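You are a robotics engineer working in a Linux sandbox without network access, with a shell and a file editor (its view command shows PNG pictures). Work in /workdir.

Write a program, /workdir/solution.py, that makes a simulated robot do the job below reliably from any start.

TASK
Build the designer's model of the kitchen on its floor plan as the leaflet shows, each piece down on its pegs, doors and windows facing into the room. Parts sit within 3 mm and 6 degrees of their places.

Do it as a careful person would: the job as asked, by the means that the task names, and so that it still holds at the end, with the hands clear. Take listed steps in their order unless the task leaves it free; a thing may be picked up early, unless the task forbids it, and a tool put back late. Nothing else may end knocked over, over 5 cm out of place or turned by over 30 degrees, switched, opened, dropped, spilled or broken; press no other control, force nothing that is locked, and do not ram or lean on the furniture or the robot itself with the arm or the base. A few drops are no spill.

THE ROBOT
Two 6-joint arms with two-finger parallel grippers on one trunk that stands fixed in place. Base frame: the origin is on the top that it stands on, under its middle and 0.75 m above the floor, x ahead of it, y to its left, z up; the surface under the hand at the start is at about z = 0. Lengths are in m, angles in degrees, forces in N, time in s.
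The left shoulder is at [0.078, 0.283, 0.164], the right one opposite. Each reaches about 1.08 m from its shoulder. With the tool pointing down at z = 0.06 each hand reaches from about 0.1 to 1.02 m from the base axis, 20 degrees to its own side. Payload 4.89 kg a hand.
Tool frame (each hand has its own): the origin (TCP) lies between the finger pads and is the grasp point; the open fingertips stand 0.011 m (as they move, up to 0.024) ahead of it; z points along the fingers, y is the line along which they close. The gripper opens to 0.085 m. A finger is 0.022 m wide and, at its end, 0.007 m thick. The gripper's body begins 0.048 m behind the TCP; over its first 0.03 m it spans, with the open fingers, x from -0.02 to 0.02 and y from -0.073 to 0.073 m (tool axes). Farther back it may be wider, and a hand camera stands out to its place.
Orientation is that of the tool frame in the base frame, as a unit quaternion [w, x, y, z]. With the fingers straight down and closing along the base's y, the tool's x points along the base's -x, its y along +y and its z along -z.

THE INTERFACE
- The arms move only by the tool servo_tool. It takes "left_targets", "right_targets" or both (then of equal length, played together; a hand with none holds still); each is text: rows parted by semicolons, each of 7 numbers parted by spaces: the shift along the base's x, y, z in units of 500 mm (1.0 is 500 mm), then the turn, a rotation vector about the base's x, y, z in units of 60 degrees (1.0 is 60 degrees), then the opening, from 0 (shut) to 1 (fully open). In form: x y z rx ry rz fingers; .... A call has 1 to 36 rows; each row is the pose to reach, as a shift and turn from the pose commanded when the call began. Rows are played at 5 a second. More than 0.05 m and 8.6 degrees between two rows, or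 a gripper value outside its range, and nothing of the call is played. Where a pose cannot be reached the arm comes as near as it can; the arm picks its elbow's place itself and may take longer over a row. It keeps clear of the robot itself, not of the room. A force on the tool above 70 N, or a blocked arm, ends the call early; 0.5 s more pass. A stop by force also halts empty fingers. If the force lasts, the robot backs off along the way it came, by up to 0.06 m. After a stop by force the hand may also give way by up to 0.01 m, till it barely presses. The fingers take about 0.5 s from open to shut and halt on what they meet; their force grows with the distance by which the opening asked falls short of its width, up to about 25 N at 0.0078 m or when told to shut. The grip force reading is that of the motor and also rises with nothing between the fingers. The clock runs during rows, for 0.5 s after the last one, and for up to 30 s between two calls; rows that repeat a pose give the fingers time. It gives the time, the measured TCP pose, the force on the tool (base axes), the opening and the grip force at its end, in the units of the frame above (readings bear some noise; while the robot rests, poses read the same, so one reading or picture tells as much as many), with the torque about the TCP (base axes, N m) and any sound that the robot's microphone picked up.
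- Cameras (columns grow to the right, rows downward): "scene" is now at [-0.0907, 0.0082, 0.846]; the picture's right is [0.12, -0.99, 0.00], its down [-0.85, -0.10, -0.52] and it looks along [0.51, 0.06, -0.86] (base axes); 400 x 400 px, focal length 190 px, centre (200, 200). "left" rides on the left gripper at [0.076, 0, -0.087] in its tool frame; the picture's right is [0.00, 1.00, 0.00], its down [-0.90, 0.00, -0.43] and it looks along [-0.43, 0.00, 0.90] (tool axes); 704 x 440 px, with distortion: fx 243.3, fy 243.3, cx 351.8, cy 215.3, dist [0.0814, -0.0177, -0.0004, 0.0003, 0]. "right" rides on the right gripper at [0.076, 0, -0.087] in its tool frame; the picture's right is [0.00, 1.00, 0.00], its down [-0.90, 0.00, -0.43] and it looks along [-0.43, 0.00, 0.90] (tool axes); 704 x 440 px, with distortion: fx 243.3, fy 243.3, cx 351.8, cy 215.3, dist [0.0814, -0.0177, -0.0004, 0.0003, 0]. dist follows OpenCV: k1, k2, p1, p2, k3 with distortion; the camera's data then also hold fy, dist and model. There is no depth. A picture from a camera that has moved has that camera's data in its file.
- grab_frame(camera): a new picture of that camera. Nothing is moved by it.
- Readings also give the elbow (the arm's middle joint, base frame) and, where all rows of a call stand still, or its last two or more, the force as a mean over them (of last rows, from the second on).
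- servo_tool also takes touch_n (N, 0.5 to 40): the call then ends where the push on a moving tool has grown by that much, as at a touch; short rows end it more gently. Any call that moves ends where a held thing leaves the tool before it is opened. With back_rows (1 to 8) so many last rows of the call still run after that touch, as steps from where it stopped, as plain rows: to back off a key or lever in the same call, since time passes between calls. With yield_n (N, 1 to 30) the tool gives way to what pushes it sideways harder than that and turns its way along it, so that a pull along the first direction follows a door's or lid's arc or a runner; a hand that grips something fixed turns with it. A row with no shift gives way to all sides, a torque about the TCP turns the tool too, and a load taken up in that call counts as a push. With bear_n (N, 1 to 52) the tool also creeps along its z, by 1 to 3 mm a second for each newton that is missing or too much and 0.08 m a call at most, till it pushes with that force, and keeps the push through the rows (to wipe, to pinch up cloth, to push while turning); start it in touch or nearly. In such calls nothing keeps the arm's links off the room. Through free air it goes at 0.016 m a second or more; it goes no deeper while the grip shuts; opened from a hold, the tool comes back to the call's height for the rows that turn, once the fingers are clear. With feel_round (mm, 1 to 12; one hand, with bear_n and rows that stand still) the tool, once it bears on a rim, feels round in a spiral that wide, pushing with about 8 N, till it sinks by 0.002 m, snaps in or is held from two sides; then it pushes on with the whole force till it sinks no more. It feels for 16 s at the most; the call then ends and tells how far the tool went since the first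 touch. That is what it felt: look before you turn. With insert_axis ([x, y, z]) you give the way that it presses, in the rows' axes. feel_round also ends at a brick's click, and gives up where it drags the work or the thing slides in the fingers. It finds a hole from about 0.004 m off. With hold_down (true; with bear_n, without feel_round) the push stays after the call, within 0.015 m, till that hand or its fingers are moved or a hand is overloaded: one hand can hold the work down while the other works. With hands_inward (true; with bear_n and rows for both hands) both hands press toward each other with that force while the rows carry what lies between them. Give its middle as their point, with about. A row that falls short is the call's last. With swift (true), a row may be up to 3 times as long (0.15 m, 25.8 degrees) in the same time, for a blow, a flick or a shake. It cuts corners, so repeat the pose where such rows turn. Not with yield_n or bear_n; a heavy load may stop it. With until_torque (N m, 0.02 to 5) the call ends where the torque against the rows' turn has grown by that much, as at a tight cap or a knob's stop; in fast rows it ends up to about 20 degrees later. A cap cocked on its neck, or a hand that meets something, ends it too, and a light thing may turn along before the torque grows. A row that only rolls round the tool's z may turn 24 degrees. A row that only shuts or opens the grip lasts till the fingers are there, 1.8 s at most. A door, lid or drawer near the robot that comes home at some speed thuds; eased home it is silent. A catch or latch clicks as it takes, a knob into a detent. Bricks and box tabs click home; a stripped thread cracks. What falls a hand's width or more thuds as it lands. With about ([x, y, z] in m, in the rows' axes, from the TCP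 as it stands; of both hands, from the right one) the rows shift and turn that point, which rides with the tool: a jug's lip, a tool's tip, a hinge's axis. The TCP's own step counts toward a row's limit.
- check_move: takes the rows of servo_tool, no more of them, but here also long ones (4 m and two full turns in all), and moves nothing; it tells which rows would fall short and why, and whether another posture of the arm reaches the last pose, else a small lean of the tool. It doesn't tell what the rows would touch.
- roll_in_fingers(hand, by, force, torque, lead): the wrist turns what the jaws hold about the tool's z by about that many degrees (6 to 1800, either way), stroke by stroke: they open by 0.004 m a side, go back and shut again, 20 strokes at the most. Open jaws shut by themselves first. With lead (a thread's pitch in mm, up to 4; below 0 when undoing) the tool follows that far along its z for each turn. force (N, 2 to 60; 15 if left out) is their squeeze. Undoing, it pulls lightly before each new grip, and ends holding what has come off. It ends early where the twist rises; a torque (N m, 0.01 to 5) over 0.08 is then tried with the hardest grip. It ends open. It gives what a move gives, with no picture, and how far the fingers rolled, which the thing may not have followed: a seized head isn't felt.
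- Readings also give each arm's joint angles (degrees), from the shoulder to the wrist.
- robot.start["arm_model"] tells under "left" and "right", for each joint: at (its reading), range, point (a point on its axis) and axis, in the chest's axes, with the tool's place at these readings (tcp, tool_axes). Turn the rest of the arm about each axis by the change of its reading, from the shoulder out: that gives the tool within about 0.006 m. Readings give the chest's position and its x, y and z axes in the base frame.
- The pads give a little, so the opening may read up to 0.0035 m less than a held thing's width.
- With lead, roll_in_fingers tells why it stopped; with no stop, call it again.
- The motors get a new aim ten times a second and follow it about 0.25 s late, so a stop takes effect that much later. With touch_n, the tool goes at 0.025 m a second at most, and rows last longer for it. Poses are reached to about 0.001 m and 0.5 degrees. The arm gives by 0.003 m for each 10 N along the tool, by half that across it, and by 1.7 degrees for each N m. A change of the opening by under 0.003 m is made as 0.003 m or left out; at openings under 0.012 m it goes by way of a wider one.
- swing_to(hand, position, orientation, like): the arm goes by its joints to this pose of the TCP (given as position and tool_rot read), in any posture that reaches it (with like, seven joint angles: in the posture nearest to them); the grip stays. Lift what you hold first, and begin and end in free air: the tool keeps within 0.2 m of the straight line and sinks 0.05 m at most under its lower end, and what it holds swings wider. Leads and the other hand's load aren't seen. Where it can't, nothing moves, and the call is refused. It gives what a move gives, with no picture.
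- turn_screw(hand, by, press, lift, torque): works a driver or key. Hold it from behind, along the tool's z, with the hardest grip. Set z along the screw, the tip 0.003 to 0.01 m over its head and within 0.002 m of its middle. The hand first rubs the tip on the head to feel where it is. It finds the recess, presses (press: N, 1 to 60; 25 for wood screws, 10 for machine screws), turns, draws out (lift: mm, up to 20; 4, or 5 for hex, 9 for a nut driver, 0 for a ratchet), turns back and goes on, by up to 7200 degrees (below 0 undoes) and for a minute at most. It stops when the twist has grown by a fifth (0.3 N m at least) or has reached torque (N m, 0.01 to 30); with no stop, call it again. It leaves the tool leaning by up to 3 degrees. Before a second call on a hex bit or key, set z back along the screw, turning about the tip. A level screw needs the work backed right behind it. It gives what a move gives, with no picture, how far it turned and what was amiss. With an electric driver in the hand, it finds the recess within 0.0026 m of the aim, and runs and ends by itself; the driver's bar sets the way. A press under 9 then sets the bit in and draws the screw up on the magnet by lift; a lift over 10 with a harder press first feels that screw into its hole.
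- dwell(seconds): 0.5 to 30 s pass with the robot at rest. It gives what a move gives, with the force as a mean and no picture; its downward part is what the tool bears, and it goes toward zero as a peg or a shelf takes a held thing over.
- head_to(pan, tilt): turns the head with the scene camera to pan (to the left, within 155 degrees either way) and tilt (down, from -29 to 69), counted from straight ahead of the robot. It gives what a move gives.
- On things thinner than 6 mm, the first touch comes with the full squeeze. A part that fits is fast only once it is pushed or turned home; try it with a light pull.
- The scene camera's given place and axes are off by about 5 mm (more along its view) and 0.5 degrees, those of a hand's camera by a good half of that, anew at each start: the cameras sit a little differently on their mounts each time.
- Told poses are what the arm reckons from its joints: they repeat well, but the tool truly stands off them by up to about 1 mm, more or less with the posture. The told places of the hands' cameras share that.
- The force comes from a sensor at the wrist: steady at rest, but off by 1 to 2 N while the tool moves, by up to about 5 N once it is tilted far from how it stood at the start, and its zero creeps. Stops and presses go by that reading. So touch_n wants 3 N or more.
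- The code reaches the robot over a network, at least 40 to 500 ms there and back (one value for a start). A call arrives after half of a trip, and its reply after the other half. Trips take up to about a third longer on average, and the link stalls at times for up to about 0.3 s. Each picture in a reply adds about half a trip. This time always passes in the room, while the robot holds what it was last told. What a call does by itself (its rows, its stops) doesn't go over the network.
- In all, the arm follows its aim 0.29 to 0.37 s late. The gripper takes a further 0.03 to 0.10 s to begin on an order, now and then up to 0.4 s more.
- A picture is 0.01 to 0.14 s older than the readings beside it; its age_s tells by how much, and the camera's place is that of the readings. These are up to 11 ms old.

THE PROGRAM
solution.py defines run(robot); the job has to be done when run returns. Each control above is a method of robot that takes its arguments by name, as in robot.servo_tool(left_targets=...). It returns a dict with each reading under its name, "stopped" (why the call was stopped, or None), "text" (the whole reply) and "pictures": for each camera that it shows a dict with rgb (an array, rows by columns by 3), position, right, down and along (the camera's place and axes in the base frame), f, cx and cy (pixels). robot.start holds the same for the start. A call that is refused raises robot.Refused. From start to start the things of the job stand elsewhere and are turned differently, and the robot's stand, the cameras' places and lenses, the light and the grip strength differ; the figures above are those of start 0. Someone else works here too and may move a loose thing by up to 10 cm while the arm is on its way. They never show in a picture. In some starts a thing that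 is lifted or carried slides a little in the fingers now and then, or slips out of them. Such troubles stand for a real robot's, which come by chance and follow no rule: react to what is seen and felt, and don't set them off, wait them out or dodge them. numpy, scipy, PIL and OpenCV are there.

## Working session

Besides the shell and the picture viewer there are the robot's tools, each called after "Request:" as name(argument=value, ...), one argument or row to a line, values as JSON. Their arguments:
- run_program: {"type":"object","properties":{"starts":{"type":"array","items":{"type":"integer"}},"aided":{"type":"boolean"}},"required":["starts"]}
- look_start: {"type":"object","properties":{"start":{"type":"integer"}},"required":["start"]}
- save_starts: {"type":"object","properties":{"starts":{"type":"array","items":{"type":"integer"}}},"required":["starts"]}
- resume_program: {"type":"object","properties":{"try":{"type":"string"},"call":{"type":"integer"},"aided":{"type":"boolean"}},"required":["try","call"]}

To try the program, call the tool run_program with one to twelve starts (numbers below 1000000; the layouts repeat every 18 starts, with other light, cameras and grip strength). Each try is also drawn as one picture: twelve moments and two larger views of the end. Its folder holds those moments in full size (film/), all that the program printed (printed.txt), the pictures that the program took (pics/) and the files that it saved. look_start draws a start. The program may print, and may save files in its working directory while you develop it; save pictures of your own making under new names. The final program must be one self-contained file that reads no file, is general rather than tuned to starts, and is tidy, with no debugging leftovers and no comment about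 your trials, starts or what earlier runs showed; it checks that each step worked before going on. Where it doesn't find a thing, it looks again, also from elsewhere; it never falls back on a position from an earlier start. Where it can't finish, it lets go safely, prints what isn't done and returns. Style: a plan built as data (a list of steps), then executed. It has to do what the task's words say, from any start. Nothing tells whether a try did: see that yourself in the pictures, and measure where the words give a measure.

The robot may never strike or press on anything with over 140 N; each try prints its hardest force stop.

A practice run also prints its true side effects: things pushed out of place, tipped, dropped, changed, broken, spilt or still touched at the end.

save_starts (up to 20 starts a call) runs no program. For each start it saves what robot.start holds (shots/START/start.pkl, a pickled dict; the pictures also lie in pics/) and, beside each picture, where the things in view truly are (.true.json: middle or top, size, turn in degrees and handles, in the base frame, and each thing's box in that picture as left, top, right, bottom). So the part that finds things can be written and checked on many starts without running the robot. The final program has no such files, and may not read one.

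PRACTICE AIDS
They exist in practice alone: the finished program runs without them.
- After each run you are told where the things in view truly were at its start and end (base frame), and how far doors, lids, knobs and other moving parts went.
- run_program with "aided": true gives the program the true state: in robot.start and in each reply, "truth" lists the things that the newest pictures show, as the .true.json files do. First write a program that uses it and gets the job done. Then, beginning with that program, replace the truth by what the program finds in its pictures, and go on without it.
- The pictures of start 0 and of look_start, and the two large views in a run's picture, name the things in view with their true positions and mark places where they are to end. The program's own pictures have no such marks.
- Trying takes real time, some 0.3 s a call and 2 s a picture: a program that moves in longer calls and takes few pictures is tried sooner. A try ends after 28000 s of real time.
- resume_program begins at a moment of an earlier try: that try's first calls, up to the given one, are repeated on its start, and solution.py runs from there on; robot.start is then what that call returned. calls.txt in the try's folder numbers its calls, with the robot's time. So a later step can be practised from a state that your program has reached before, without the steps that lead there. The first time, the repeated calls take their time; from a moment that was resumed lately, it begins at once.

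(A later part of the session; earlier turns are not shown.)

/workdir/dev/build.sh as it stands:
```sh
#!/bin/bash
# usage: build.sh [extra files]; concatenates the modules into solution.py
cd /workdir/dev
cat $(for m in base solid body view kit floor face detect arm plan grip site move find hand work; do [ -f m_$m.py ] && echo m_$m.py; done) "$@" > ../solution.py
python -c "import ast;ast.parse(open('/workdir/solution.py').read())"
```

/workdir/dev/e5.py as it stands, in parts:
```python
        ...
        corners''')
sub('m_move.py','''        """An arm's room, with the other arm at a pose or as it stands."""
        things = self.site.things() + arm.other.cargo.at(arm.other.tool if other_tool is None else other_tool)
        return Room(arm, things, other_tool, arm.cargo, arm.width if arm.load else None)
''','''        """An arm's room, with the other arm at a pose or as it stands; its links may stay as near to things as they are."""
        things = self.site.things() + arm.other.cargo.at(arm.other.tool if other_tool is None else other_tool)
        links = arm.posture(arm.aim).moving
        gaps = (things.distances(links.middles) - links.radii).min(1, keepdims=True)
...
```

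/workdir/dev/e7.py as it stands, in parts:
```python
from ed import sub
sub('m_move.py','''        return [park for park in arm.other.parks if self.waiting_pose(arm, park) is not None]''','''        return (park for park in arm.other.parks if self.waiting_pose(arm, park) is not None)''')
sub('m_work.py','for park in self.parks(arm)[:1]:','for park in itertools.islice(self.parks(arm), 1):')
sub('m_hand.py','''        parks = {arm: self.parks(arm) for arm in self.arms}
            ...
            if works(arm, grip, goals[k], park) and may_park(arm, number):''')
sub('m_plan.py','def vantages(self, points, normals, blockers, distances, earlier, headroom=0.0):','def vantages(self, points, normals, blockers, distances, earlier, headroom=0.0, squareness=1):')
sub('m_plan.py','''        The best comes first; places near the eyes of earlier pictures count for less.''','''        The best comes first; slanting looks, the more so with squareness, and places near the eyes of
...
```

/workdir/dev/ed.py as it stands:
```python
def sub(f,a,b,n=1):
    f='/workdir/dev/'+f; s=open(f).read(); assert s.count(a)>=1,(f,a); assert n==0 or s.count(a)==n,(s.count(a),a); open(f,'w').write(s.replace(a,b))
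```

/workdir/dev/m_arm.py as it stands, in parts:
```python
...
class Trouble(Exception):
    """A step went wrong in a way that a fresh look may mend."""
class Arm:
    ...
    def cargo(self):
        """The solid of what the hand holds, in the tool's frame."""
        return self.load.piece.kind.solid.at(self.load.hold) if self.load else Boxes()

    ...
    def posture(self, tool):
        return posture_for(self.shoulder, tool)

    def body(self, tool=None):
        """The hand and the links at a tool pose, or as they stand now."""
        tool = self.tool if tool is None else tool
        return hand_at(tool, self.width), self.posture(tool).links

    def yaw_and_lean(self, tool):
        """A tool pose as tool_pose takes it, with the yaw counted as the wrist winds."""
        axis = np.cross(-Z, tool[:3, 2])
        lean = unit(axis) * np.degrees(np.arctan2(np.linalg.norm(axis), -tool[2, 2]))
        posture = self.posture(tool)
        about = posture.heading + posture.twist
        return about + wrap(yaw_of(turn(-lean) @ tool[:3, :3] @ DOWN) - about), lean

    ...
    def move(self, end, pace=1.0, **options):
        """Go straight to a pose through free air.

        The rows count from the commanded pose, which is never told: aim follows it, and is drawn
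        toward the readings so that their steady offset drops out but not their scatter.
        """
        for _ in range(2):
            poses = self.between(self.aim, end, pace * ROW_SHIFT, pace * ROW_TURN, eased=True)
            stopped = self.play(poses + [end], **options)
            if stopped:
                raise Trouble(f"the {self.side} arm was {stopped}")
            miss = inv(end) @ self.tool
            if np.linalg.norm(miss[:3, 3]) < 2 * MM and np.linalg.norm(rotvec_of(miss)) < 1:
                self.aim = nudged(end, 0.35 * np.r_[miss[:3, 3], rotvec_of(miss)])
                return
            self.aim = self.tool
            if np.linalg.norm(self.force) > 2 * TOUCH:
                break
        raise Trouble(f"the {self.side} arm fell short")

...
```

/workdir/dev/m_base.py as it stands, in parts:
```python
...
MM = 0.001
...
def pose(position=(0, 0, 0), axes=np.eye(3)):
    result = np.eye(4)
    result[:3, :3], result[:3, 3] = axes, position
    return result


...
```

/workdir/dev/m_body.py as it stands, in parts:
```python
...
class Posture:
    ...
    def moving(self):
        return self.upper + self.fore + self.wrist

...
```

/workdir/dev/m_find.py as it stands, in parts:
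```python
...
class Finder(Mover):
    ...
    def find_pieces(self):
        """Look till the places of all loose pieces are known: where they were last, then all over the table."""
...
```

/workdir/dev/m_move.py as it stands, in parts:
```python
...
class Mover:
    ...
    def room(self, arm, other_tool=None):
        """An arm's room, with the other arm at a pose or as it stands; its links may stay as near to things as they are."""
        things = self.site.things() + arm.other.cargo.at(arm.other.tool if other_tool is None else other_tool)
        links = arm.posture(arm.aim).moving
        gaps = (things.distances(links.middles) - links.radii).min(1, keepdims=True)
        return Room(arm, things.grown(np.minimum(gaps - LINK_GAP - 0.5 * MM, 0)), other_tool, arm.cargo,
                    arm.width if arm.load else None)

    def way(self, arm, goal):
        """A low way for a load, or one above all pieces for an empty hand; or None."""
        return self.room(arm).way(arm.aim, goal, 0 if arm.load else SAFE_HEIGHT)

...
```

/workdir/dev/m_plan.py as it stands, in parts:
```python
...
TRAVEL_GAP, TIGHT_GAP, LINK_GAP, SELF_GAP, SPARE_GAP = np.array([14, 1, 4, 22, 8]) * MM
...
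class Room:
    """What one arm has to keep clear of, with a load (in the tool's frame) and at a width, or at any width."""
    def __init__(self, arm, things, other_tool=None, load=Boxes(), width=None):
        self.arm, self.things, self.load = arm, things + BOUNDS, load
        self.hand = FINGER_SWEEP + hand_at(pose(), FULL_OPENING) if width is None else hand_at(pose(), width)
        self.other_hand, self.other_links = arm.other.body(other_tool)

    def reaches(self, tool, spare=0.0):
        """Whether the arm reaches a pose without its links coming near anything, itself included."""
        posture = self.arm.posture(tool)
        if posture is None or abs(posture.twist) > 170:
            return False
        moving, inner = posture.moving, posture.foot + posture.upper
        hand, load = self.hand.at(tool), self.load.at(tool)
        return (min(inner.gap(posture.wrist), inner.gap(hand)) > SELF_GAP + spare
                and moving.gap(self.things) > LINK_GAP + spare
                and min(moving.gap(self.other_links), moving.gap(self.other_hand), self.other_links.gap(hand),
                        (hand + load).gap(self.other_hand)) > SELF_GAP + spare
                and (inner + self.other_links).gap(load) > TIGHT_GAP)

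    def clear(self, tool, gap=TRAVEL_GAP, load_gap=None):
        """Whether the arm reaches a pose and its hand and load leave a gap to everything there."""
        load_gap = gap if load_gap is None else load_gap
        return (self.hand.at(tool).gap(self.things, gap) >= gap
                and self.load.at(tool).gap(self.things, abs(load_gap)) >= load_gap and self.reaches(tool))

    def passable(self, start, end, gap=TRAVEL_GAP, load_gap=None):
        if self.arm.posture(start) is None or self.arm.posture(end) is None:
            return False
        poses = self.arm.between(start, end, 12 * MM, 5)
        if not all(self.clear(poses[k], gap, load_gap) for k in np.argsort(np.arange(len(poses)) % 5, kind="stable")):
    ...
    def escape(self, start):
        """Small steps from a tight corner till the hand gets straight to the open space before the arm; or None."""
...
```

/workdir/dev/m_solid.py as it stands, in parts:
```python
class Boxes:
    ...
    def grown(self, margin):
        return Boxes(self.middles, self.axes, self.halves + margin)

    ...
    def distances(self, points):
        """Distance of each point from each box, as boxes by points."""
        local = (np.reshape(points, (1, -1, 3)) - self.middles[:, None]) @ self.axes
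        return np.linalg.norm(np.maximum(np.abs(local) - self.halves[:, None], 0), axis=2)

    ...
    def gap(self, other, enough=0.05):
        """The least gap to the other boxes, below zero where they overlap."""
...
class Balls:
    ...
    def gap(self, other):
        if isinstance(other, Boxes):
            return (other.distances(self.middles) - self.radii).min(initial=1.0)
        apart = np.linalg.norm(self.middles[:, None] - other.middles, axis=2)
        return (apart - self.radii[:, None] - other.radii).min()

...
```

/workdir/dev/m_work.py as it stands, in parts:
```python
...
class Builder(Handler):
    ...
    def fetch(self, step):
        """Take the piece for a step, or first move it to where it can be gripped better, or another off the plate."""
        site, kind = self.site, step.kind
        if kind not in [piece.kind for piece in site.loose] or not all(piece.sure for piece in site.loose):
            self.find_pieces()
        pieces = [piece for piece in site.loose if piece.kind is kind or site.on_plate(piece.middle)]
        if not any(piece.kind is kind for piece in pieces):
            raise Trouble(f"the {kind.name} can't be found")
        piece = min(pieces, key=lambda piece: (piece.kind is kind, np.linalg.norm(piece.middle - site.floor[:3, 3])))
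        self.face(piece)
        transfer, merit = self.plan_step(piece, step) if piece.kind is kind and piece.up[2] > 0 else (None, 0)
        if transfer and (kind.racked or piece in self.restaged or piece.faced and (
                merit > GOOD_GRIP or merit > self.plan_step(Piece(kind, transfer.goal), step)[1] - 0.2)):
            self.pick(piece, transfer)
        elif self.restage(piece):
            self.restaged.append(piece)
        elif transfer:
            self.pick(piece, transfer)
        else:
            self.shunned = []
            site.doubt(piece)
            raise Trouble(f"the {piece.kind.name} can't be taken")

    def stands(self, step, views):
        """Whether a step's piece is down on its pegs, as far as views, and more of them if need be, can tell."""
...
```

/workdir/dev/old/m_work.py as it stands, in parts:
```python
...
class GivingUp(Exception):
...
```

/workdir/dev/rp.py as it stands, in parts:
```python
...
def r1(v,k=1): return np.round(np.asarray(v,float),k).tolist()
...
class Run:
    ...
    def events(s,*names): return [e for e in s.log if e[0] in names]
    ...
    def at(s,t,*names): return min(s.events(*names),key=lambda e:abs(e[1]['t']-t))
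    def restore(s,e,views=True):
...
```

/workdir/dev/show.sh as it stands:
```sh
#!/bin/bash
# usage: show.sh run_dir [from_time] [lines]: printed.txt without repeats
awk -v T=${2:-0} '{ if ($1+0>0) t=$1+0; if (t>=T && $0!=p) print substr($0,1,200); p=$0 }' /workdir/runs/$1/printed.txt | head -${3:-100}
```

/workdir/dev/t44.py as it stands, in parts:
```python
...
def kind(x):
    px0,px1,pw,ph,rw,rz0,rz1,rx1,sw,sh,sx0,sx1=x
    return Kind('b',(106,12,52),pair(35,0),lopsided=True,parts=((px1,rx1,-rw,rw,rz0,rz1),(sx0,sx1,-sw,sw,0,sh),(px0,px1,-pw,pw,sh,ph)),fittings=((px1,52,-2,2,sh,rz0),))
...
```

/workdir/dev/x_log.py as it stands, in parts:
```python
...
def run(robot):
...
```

```bash
cd /workdir; dev/show.sh 019_start4 0 26 | cut -c1-170; grep -v "sight\|push\|stands\|over \|PICK" runs/019_start8/printed.txt | cut -c1-170; grep -A8 "PICK hutch" runs/019_start8/printed.txt | cut -c1-170
```

```text
   24 calibrate 0.97 [1.9,-0.1,5.4] [-0.04,0.17,0.62]
   50 calibrate 0.97 [2.0,-0.2,5.6] [-0.04,0.26,0.21]
   69 calibrate 0.98 [-0.3,1.1,6.4] [-0.03,-0.35,0.17]
   95 calibrate 0.98 [-0.1,1.0,6.3] [-0.07,-0.38,0.12]
   95 survey [0.362,0.055] -90.8 missing [] []
   95 PICK drawer chest right [0.14,-0.24,0.02] w33 o49 contact [0.0,0.0,39.0] lean 22 merit 0.77
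  136   over 0.92 true-est [-0.3,-0.1,0.0] 0
  163   sight* 0.85 0.97 0.94/0.94/165 at [-1.8,0.8,20.2][0.1,0.5,-0.1] slid [-0.2,-0.2,-0.2][-0.0,0.3,0.1] sd0.2 true [-0.1,0.2,-0.2] 0
  167   sight* 0.89 0.96 0.88/0.90/164 at [0.0,0.3,8.0][0.4,-0.3,-0.3] slid [0.7,0.4,-0.9][0.0,0.0,-0.2] sd0.2 true [0.1,0.4,-0.3] 0
  176   push True [0.3,-0.4,1.2] 0.3 [1.2,0.0,0.6] 0.2 [0.3,-0.2,0.8] 0.1 [0.0,-1.0,5.0] 1.2
  176   sight* 0.89 0.95 0.85/0.86/161 at [0.2,0.4,0.1][0.0,-0.1,0.1] slid [0.4,0.3,-0.8][0.1,0.0,-0.1] sd0.2 true [-0.4,0.3,-0.3] -0
  181   stands drawer chest True 0.89/0.87/121 [-0.4,-0.3,0.3][-0.4,0.1,0.2] looks 0 true [-0.0,0.4,0.0] -0
Trouble: the fridge can't be taken.
  181 examine fridge False 0.96 -> 0.00 [0.63,0.31,0.05] true-est [-0.1,-1.2,0.0] 0
  181 examine fridge False 0.74 -> 0.00 [0.44,0.64,0.05] true-est [193.8,-330.8,0.0] -1
  181 examine fridge False 0.55 -> 0.00 [0.47,0.64,0.05] true-est [161.4,-327.0,0.0] 97
  181 detect [-0.2,0.8,-0.66,0.66] missing ['fridge'] [('beadb', 82, '[0.298,-0.185,0.013]', '[0.0,0.0,1.0]'), ('sink ', 81, '[0.402,0.367,0.005]', '[0.0,0.0,1.0]')]
Trouble: the fridge can't be found.
  181 detect [-0.2,0.8,-0.66,0.66] missing ['fridge'] [('beadb', 82, '[0.298,-0.185,0.013]', '[0.0,0.0,1.0]'), ('sink ', 81, '[0.402,0.367,0.005]', '[0.0,0.0,1.0]')]
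Trouble: the fridge can't be found.
  181 detect [-0.2,0.8,-0.66,0.66] missing ['fridge'] [('beadb', 82, '[0.298,-0.185,0.013]', '[0.0,0.0,1.0]'), ('sink ', 81, '[0.402,0.367,0.005]', '[0.0,0.0,1.0]')]
Trouble: the fridge can't be found.
  181 detect [-0.2,0.8,-0.66,0.66] missing ['fridge'] [('beadb', 82, '[0.298,-0.185,0.013]', '[0.0,0.0,1.0]'), ('sink ', 81, '[0.402,0.367,0.005]', '[0.0,0.0,1.0]')]
Trouble: the fridge can't be found.
  181 detect [-0.2,0.8,-0.66,0.66] missing ['fridge'] [('beadb', 82, '[0.298,-0.185,0.013]', '[0.0,0.0,1.0]'), ('sink ', 81, '[0.402,0.367,0.005]', '[0.0,0.0,1.0]')]
Trouble: the fridge can't be found.
   23 calibrate 0.99 [-1.1,-0.4,1.1] [-0.02,0.24,0.17]
   51 calibrate 0.99 [-1.2,-0.6,0.8] [-0.07,0.27,0.13]
   72 calibrate 0.98 [-0.2,0.8,0.7] [-0.33,0.42,0.03]
   99 calibrate 0.99 [-0.1,0.5,0.5] [-0.36,0.4,0.04]
   99 survey [0.359,0.05] -90.4 missing [] []
Trouble: the drawer chest isn't where it was.
Trouble: the beadboard niche isn't where it was.
  163 examine drawer chest False 0.96 -> 0.39 [0.36,-0.21,0.03] true-est [-21.9,-51.8,-0.0] 117
  180 examine beadboard niche True 0.94 -> 0.89 [0.36,-0.32,0.01] true-est [-0.4,-0.3,0.5] 0
  196 detect [0.14,0.58,-0.43,0.01] missing [] [('beadb', 75, '[0.361,-0.323,0.013]', '[0.0,0.0,1.0]'), ('drawe', 95, '[0.334,-0.263,0.025]', '[0.0,0.0,1.0]'), ('drawe', 
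  272 face fridge True looks 1
  348 face beadboard niche True looks 1
  430 face fridge cupboard True looks 1
  454 STOPPED stopped in row 8 (left hand): the held thing left the tool; the commanded pose is now the measured one
  454 SOUND .0]] head pan, tilt: [4.7, 58.1] heard: thud stopped in row 8 (left hand): the held thing left the t
Trouble: the fridge cupboard has left the fingers.
  469 detect [0.31,0.75,0.24,0.68] missing [] [('sink ', 82, '[0.394,0.324,0.005]', '[0.0,0.0,1.0]'), ('fridg', 85, '[0.538,0.469,0.016]', '[0.0,0.0,1.0]'), ('fridg', 85,
  486 face fridge cupboard True looks 2
  556 face pantry True looks 1
  650 face china cupboard True looks 1
  951 STOPPED stopped in row 5 (left hand): the held thing left the tool; the commanded pose is now the measured one
Trouble: the island base has left the fingers.
  968 detect [0.1,0.54,0.11,0.55] missing [] [('sink ', 76, '[0.395,0.324,0.005]', '[0.0,0.0,1.0]'), ('islan', 93, '[0.32,0.33,0.022]', '[0.0,0.0,1.0]'), ('islan', 93, '[
  980 face island base True looks 1
 1161   set down [0.42,-0.22,0.0]
 1181 STOPPED stopped in row 13 (right hand): the force on the tool changed by as much as was asked; the commanded pose now lies on th
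 1204 examine balustrade True 0.79 -> 0.87 [0.43,-0.23,0.03] true-est None
 1370 face sink counter True looks 1
 1488   watch False
 1520 face microwave True looks 1
 1544 STOPPED stopped in row 6 (right hand): the held thing left the tool; the commanded pose is now the measured one
 1544 SOUND .0]] head pan, tilt: [4.7, 58.1] heard: thud stopped in row 6 (right hand): the held thing left the 
Trouble: the microwave has left the fingers.
 1560 detect [0.33,0.77,-0.58,-0.14] missing [] [('hutch', 90, '[0.32,0.539,0.078]', '[0.0,0.0,1.0]'), ('micro', 89, '[0.53,-0.342,0.008]', '[0.0,0.0,1.0]'), ('micro', 89
 1569 face microwave True looks 1
 1593   set down [0.52,-0.28,0.01]
 1608 STOPPED stopped in row 13 (right hand): the force on the tool changed by as much as was asked; the commanded pose now lies on th
 1631 examine microwave True 0.95 -> 0.90 [0.53,-0.28,0.01] true-est [-0.2,-0.8,0.0] -114
 1652   set down [0.49,-0.32,0.01]
 1667 STOPPED stopped in row 14 (right hand): the force on the tool changed by as much as was asked; the commanded pose now lies on th
 1689 examine microwave True 0.84 -> 0.87 [0.5,-0.32,0.01] true-est [-0.3,-0.6,0.0] 0
 1708   set down [0.47,-0.25,0.0]
 1726 STOPPED stopped in row 13 (right hand): the force on the tool changed by as much as was asked; the commanded pose now lies on th
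 1752 examine microwave True 0.91 -> 0.88 [0.48,-0.25,0.01] true-est [-0.4,-0.2,0.5] -0
 1761 face microwave True looks 1
 1791   watch False
 2064   suspects ['patio door wall', 'island top']
The kitchen is built.
 2222 end cpu 237 pics 262
 1809 PICK hutch wall left [0.32,0.54,0.08] w12 o28 contact [103.0,0.0,125.0] lean 0 merit -1.06
 1844   over 0.88 true-est [-0.4,0.3,0.0] -180
 1870   sight* 0.91 0.88 0.42/0.28/106 SLID 0.91/0.83/112 at [-20.5,9.3,142.8][0.2,5.4,0.1] slid [-1.2,-0.2,-1.8][-0.0,-5.5,0.0] sd0.7 true [0.3,3.9,-9.7] -180
 1880   sight* 0.87 0.89 0.95/0.84/128 at [-10.1,10.1,16.6][0.2,0.2,0.1] slid [-1.1,-0.3,-1.3][-0.0,-5.6,0.1] sd1.0 true [-0.0,3.0,-10.3] -180
 1886   sight* 0.90 0.89 0.94/0.88/177 at [0.4,-0.9,8.1][-0.2,-0.0,0.1] slid [-0.9,-0.1,-1.0][0.1,-5.8,0.0] sd0.7 true [0.2,3.2,-10.6] -180
 1896   push True [0.4,-0.4,-0.4] 0.2 [0.5,-0.5,-0.2] 0.6 [0.7,-0.7,-0.1] 0.2 [0.4,-0.4,3.9] 1.3
 1896   sight* 0.89 0.89 0.96/0.87/189 at [0.1,-0.2,0.1][-0.2,-0.1,0.1] slid [-1.6,-0.1,-0.8][0.1,-5.8,0.0] sd0.8 true [0.4,3.8,-10.8] -180
 1901   stands hutch wall True 1.00/1.00/88 [0.2,-0.0,-1.1][-0.0,-0.5,0.1] looks 0 true [-0.3,-0.7,-0.0] 0
 1901 PICK arch left [0.31,0.49,0.08] w12 o28 contact [-0.0,0.0,126.0] lean 0 merit 0.97
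```

```bash
cd /workdir; cat > dev/t84.py <<'E'
from rp import *
R=Run('019_start4'); e=R.events('plan')[1]; b=R.restore(e,False); print(e[1]['t'])
for a in b.arms:
    print(a.side,r1(a.aim[:3,3],3),[r1(x) for x in a.yaw_and_lean(a.aim)],'twist',a.posture(a.aim).twist)
    room=b.room(a); t=a.aim; p=a.posture(t); inner=p.foot+p.upper; hand=room.hand.at(t)
    print(' reaches',room.reaches(t),'clear',room.clear(t),'self',inner.gap(p.wrist),inner.gap(hand),'things',p.moving.gap(room.things),'hand',hand.gap(room.things),'other',p.moving.gap(room.other_links),p.moving.gap(room.other_hand),room.other_links.gap(hand))
    for k,park in enumerate(a.parks): print('  park',k,room.reaches(park),b.way(a,park) is not None)
    print('  escape',room.escape(a.aim) is not None)
E
python dev/t84.py
```

```text
180.6
right [0.456, -0.034, 0.114] [-90.8, [-22.1, 0.5, 0.0]] twist -130.67502288344724
 reaches False clear False self 0.14607921937109813 0.3938746457822635 things 0.09253319023148968 hand 0.016600104364302638 other 0.05056553841962749 0.08860431921558855 0.08893686261175777
  park 0 True False
  park 1 True False
  park 2 False False
  park 3 True False
  escape False
left [0.334, -0.071, 0.091] [-97.7, [-8.7, -24.0, 0.0]] twist -47.429352962579856
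 reaches False clear False self 0.1460792193710982 0.3606648901918566 things 0.03627610980142282 hand 0.02776567570483012 other 0.05171777717767209 0.08945784542500455 0.0892639185761875
  park 0 True False
  park 1 True False
  park 2 True False
  park 3 True False
  escape False
```

```bash
cd /workdir/dev; python - <<'E'
from ed import sub
sub('m_plan.py','''        self.other_hand, self.other_links = arm.other.body(other_tool)

    def reaches(self, tool, spare=0.0):
        """Whether the arm reaches a pose without its links coming near anything, itself included."""
        posture = self.arm.posture(tool)
        if posture is None or abs(posture.twist) > 170:
            return False
        moving, inner = posture.moving, posture.foot + posture.upper
        hand, load = self.hand.at(tool), self.load.at(tool)
        return (min(inner.gap(posture.wrist), inner.gap(hand)) > SELF_GAP + spare
                and moving.gap(self.things) > LINK_GAP + spare
                and min(moving.gap(self.other_links), moving.gap(self.other_hand), self.other_links.gap(hand),
                        (hand + load).gap(self.other_hand)) > SELF_GAP + spare
                and (inner + self.other_links).gap(load) > TIGHT_GAP)
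''','''        self.other_hand, self.other_links = arm.other.body(other_tool)
        self.self_gap = SELF_GAP

    def own_gaps(self, tool, posture):
        """The gaps between the robot's own parts."""
        moving, inner, hand = posture.moving, posture.foot + posture.upper, self.hand.at(tool)
        for first, second in ((inner, posture.wrist), (inner, hand), (moving, self.other_links), (moving, self.other_hand),
                              (self.other_links, hand), (hand + self.load.at(tool), self.other_hand)):
            yield first.gap(second)

    def allow(self, tool):
        """Let the links stay as near to things, and to the robot itself, as they are at a pose."""
        posture = self.arm.posture(tool)
        gaps = (self.things.distances(posture.moving.middles) - posture.moving.radii).min(1, keepdims=True)
        self.things = self.things.grown(np.minimum(gaps - LINK_GAP - 0.5 * MM, 0))
        self.self_gap = min(SELF_GAP, min(self.own_gaps(tool, posture)) - MM)

    def reaches(self, tool, spare=0.0):
        """Whether the arm reaches a pose without its links coming near anything, itself included."""
        posture = self.arm.posture(tool)
        return (posture is not None and abs(posture.twist) < 170
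                and posture.moving.gap(self.things) > LINK_GAP + spare
                and all(gap > self.self_gap + spare for gap in self.own_gaps(tool, posture))
                and (posture.foot + posture.upper + self.other_links).gap(self.load.at(tool)) > TIGHT_GAP)
''')
sub('m_move.py','''        """An arm's room, with the other arm at a pose or as it stands; its links may stay as near to things as they are."""
        things = self.site.things() + arm.other.cargo.at(arm.other.tool if other_tool is None else other_tool)
        links = arm.posture(arm.aim).moving
        gaps = (things.distances(links.middles) - links.radii).min(1, keepdims=True)
        return Room(arm, things.grown(np.minimum(gaps - LINK_GAP - 0.5 * MM, 0)), other_tool, arm.cargo,
                    arm.width if arm.load else None)
''','''        """An arm's room, with the other arm at a pose or as it stands."""
        things = self.site.things() + arm.other.cargo.at(arm.other.tool if other_tool is None else other_tool)
        room = Room(arm, things, other_tool, arm.cargo, arm.width if arm.load else None)
        room.allow(arm.aim, other_tool is None)
        return room
''')
sub('m_plan.py','''    def allow(self, tool):
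        """Let the links stay as near to things, and to the robot itself, as they are at a pose."""
''','''    def allow(self, tool, own):
        """Let the links stay as near to things as they are at a pose; with own, also to the robot itself."""
''')
sub('m_plan.py','''        self.self_gap = min(SELF_GAP, min(self.own_gaps(tool, posture)) - MM)
''','''        if own:
            self.self_gap = min(SELF_GAP, min(self.own_gaps(tool, posture)) - MM)
''')
sub('m_work.py','''        if kind not in [piece.kind for piece in site.loose] or not all(piece.sure for piece in site.loose):
            self.find_pieces()
''','''        for _ in range(2):
            if kind not in [piece.kind for piece in site.loose] or not all(piece.sure for piece in site.loose):
                self.find_pieces()
''')
sub('m_work.py','''raise Trouble(f"the {kind.name} can't be found")''','''raise GivingUp(f"the {kind.name} can't be found")''')
E
cd /workdir; python dev/t84.py; python - <<'E'
import sys; sys.path.insert(0,'dev')
from rp import *
R=Run('019_start4'); e=R.events('plan')[1]; b=R.restore(e,False)
for a in b.arms: print(r1(list(b.room(a).own_gaps(a.aim,a.posture(a.aim))),3))
E
```

```text
180.6
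right [0.456, -0.034, 0.114] [-90.8, [-22.1, 0.5, 0.0]] twist -130.67502288344724
 reaches True clear True self 0.14607921937109813 0.3938746457822635 things 0.09253319023148968 hand 0.016600104364302638 other 0.05056553841962749 0.08860431921558855 0.08893686261175777
  park 0 True True
  park 1 True True
  park 2 False False
  park 3 True True
  escape True
left [0.334, -0.071, 0.091] [-97.7, [-8.7, -24.0, 0.0]] twist -47.429352962579856
 reaches True clear True self 0.1460792193710982 0.3606648901918566 things 0.03627610980142282 hand 0.02776567570483012 other 0.05171777717767209 0.08945784542500455 0.0892639185761875
  park 0 True True
  park 1 True True
  park 2 True True
  park 3 True True
  escape True
[0.146, 0.394, 0.051, 0.089, 0.089, 0.021]
[0.146, 0.361, 0.052, 0.089, 0.089, 0.021]
```

```bash
cd /workdir; dev/build.sh x_log.py; cat > dev/brief.sh <<'E'
#!/bin/bash
# usage: brief.sh run...: the notable lines of printed.txt
for r in "$@"; do echo "== $r"; grep -v "sight\|push True\|stands.*True\|over \|PICK\|calibrate\|face .*True\|force on the tool changed\|watch False\|SOUND\|left the tool" /workdir/runs/$r/printed.txt | awk '$0!=p{print substr($0,1,140)} {p=$0}' | head -${N:-40}; done
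E
chmod +x dev/brief.sh
```

```text
(no output)
```

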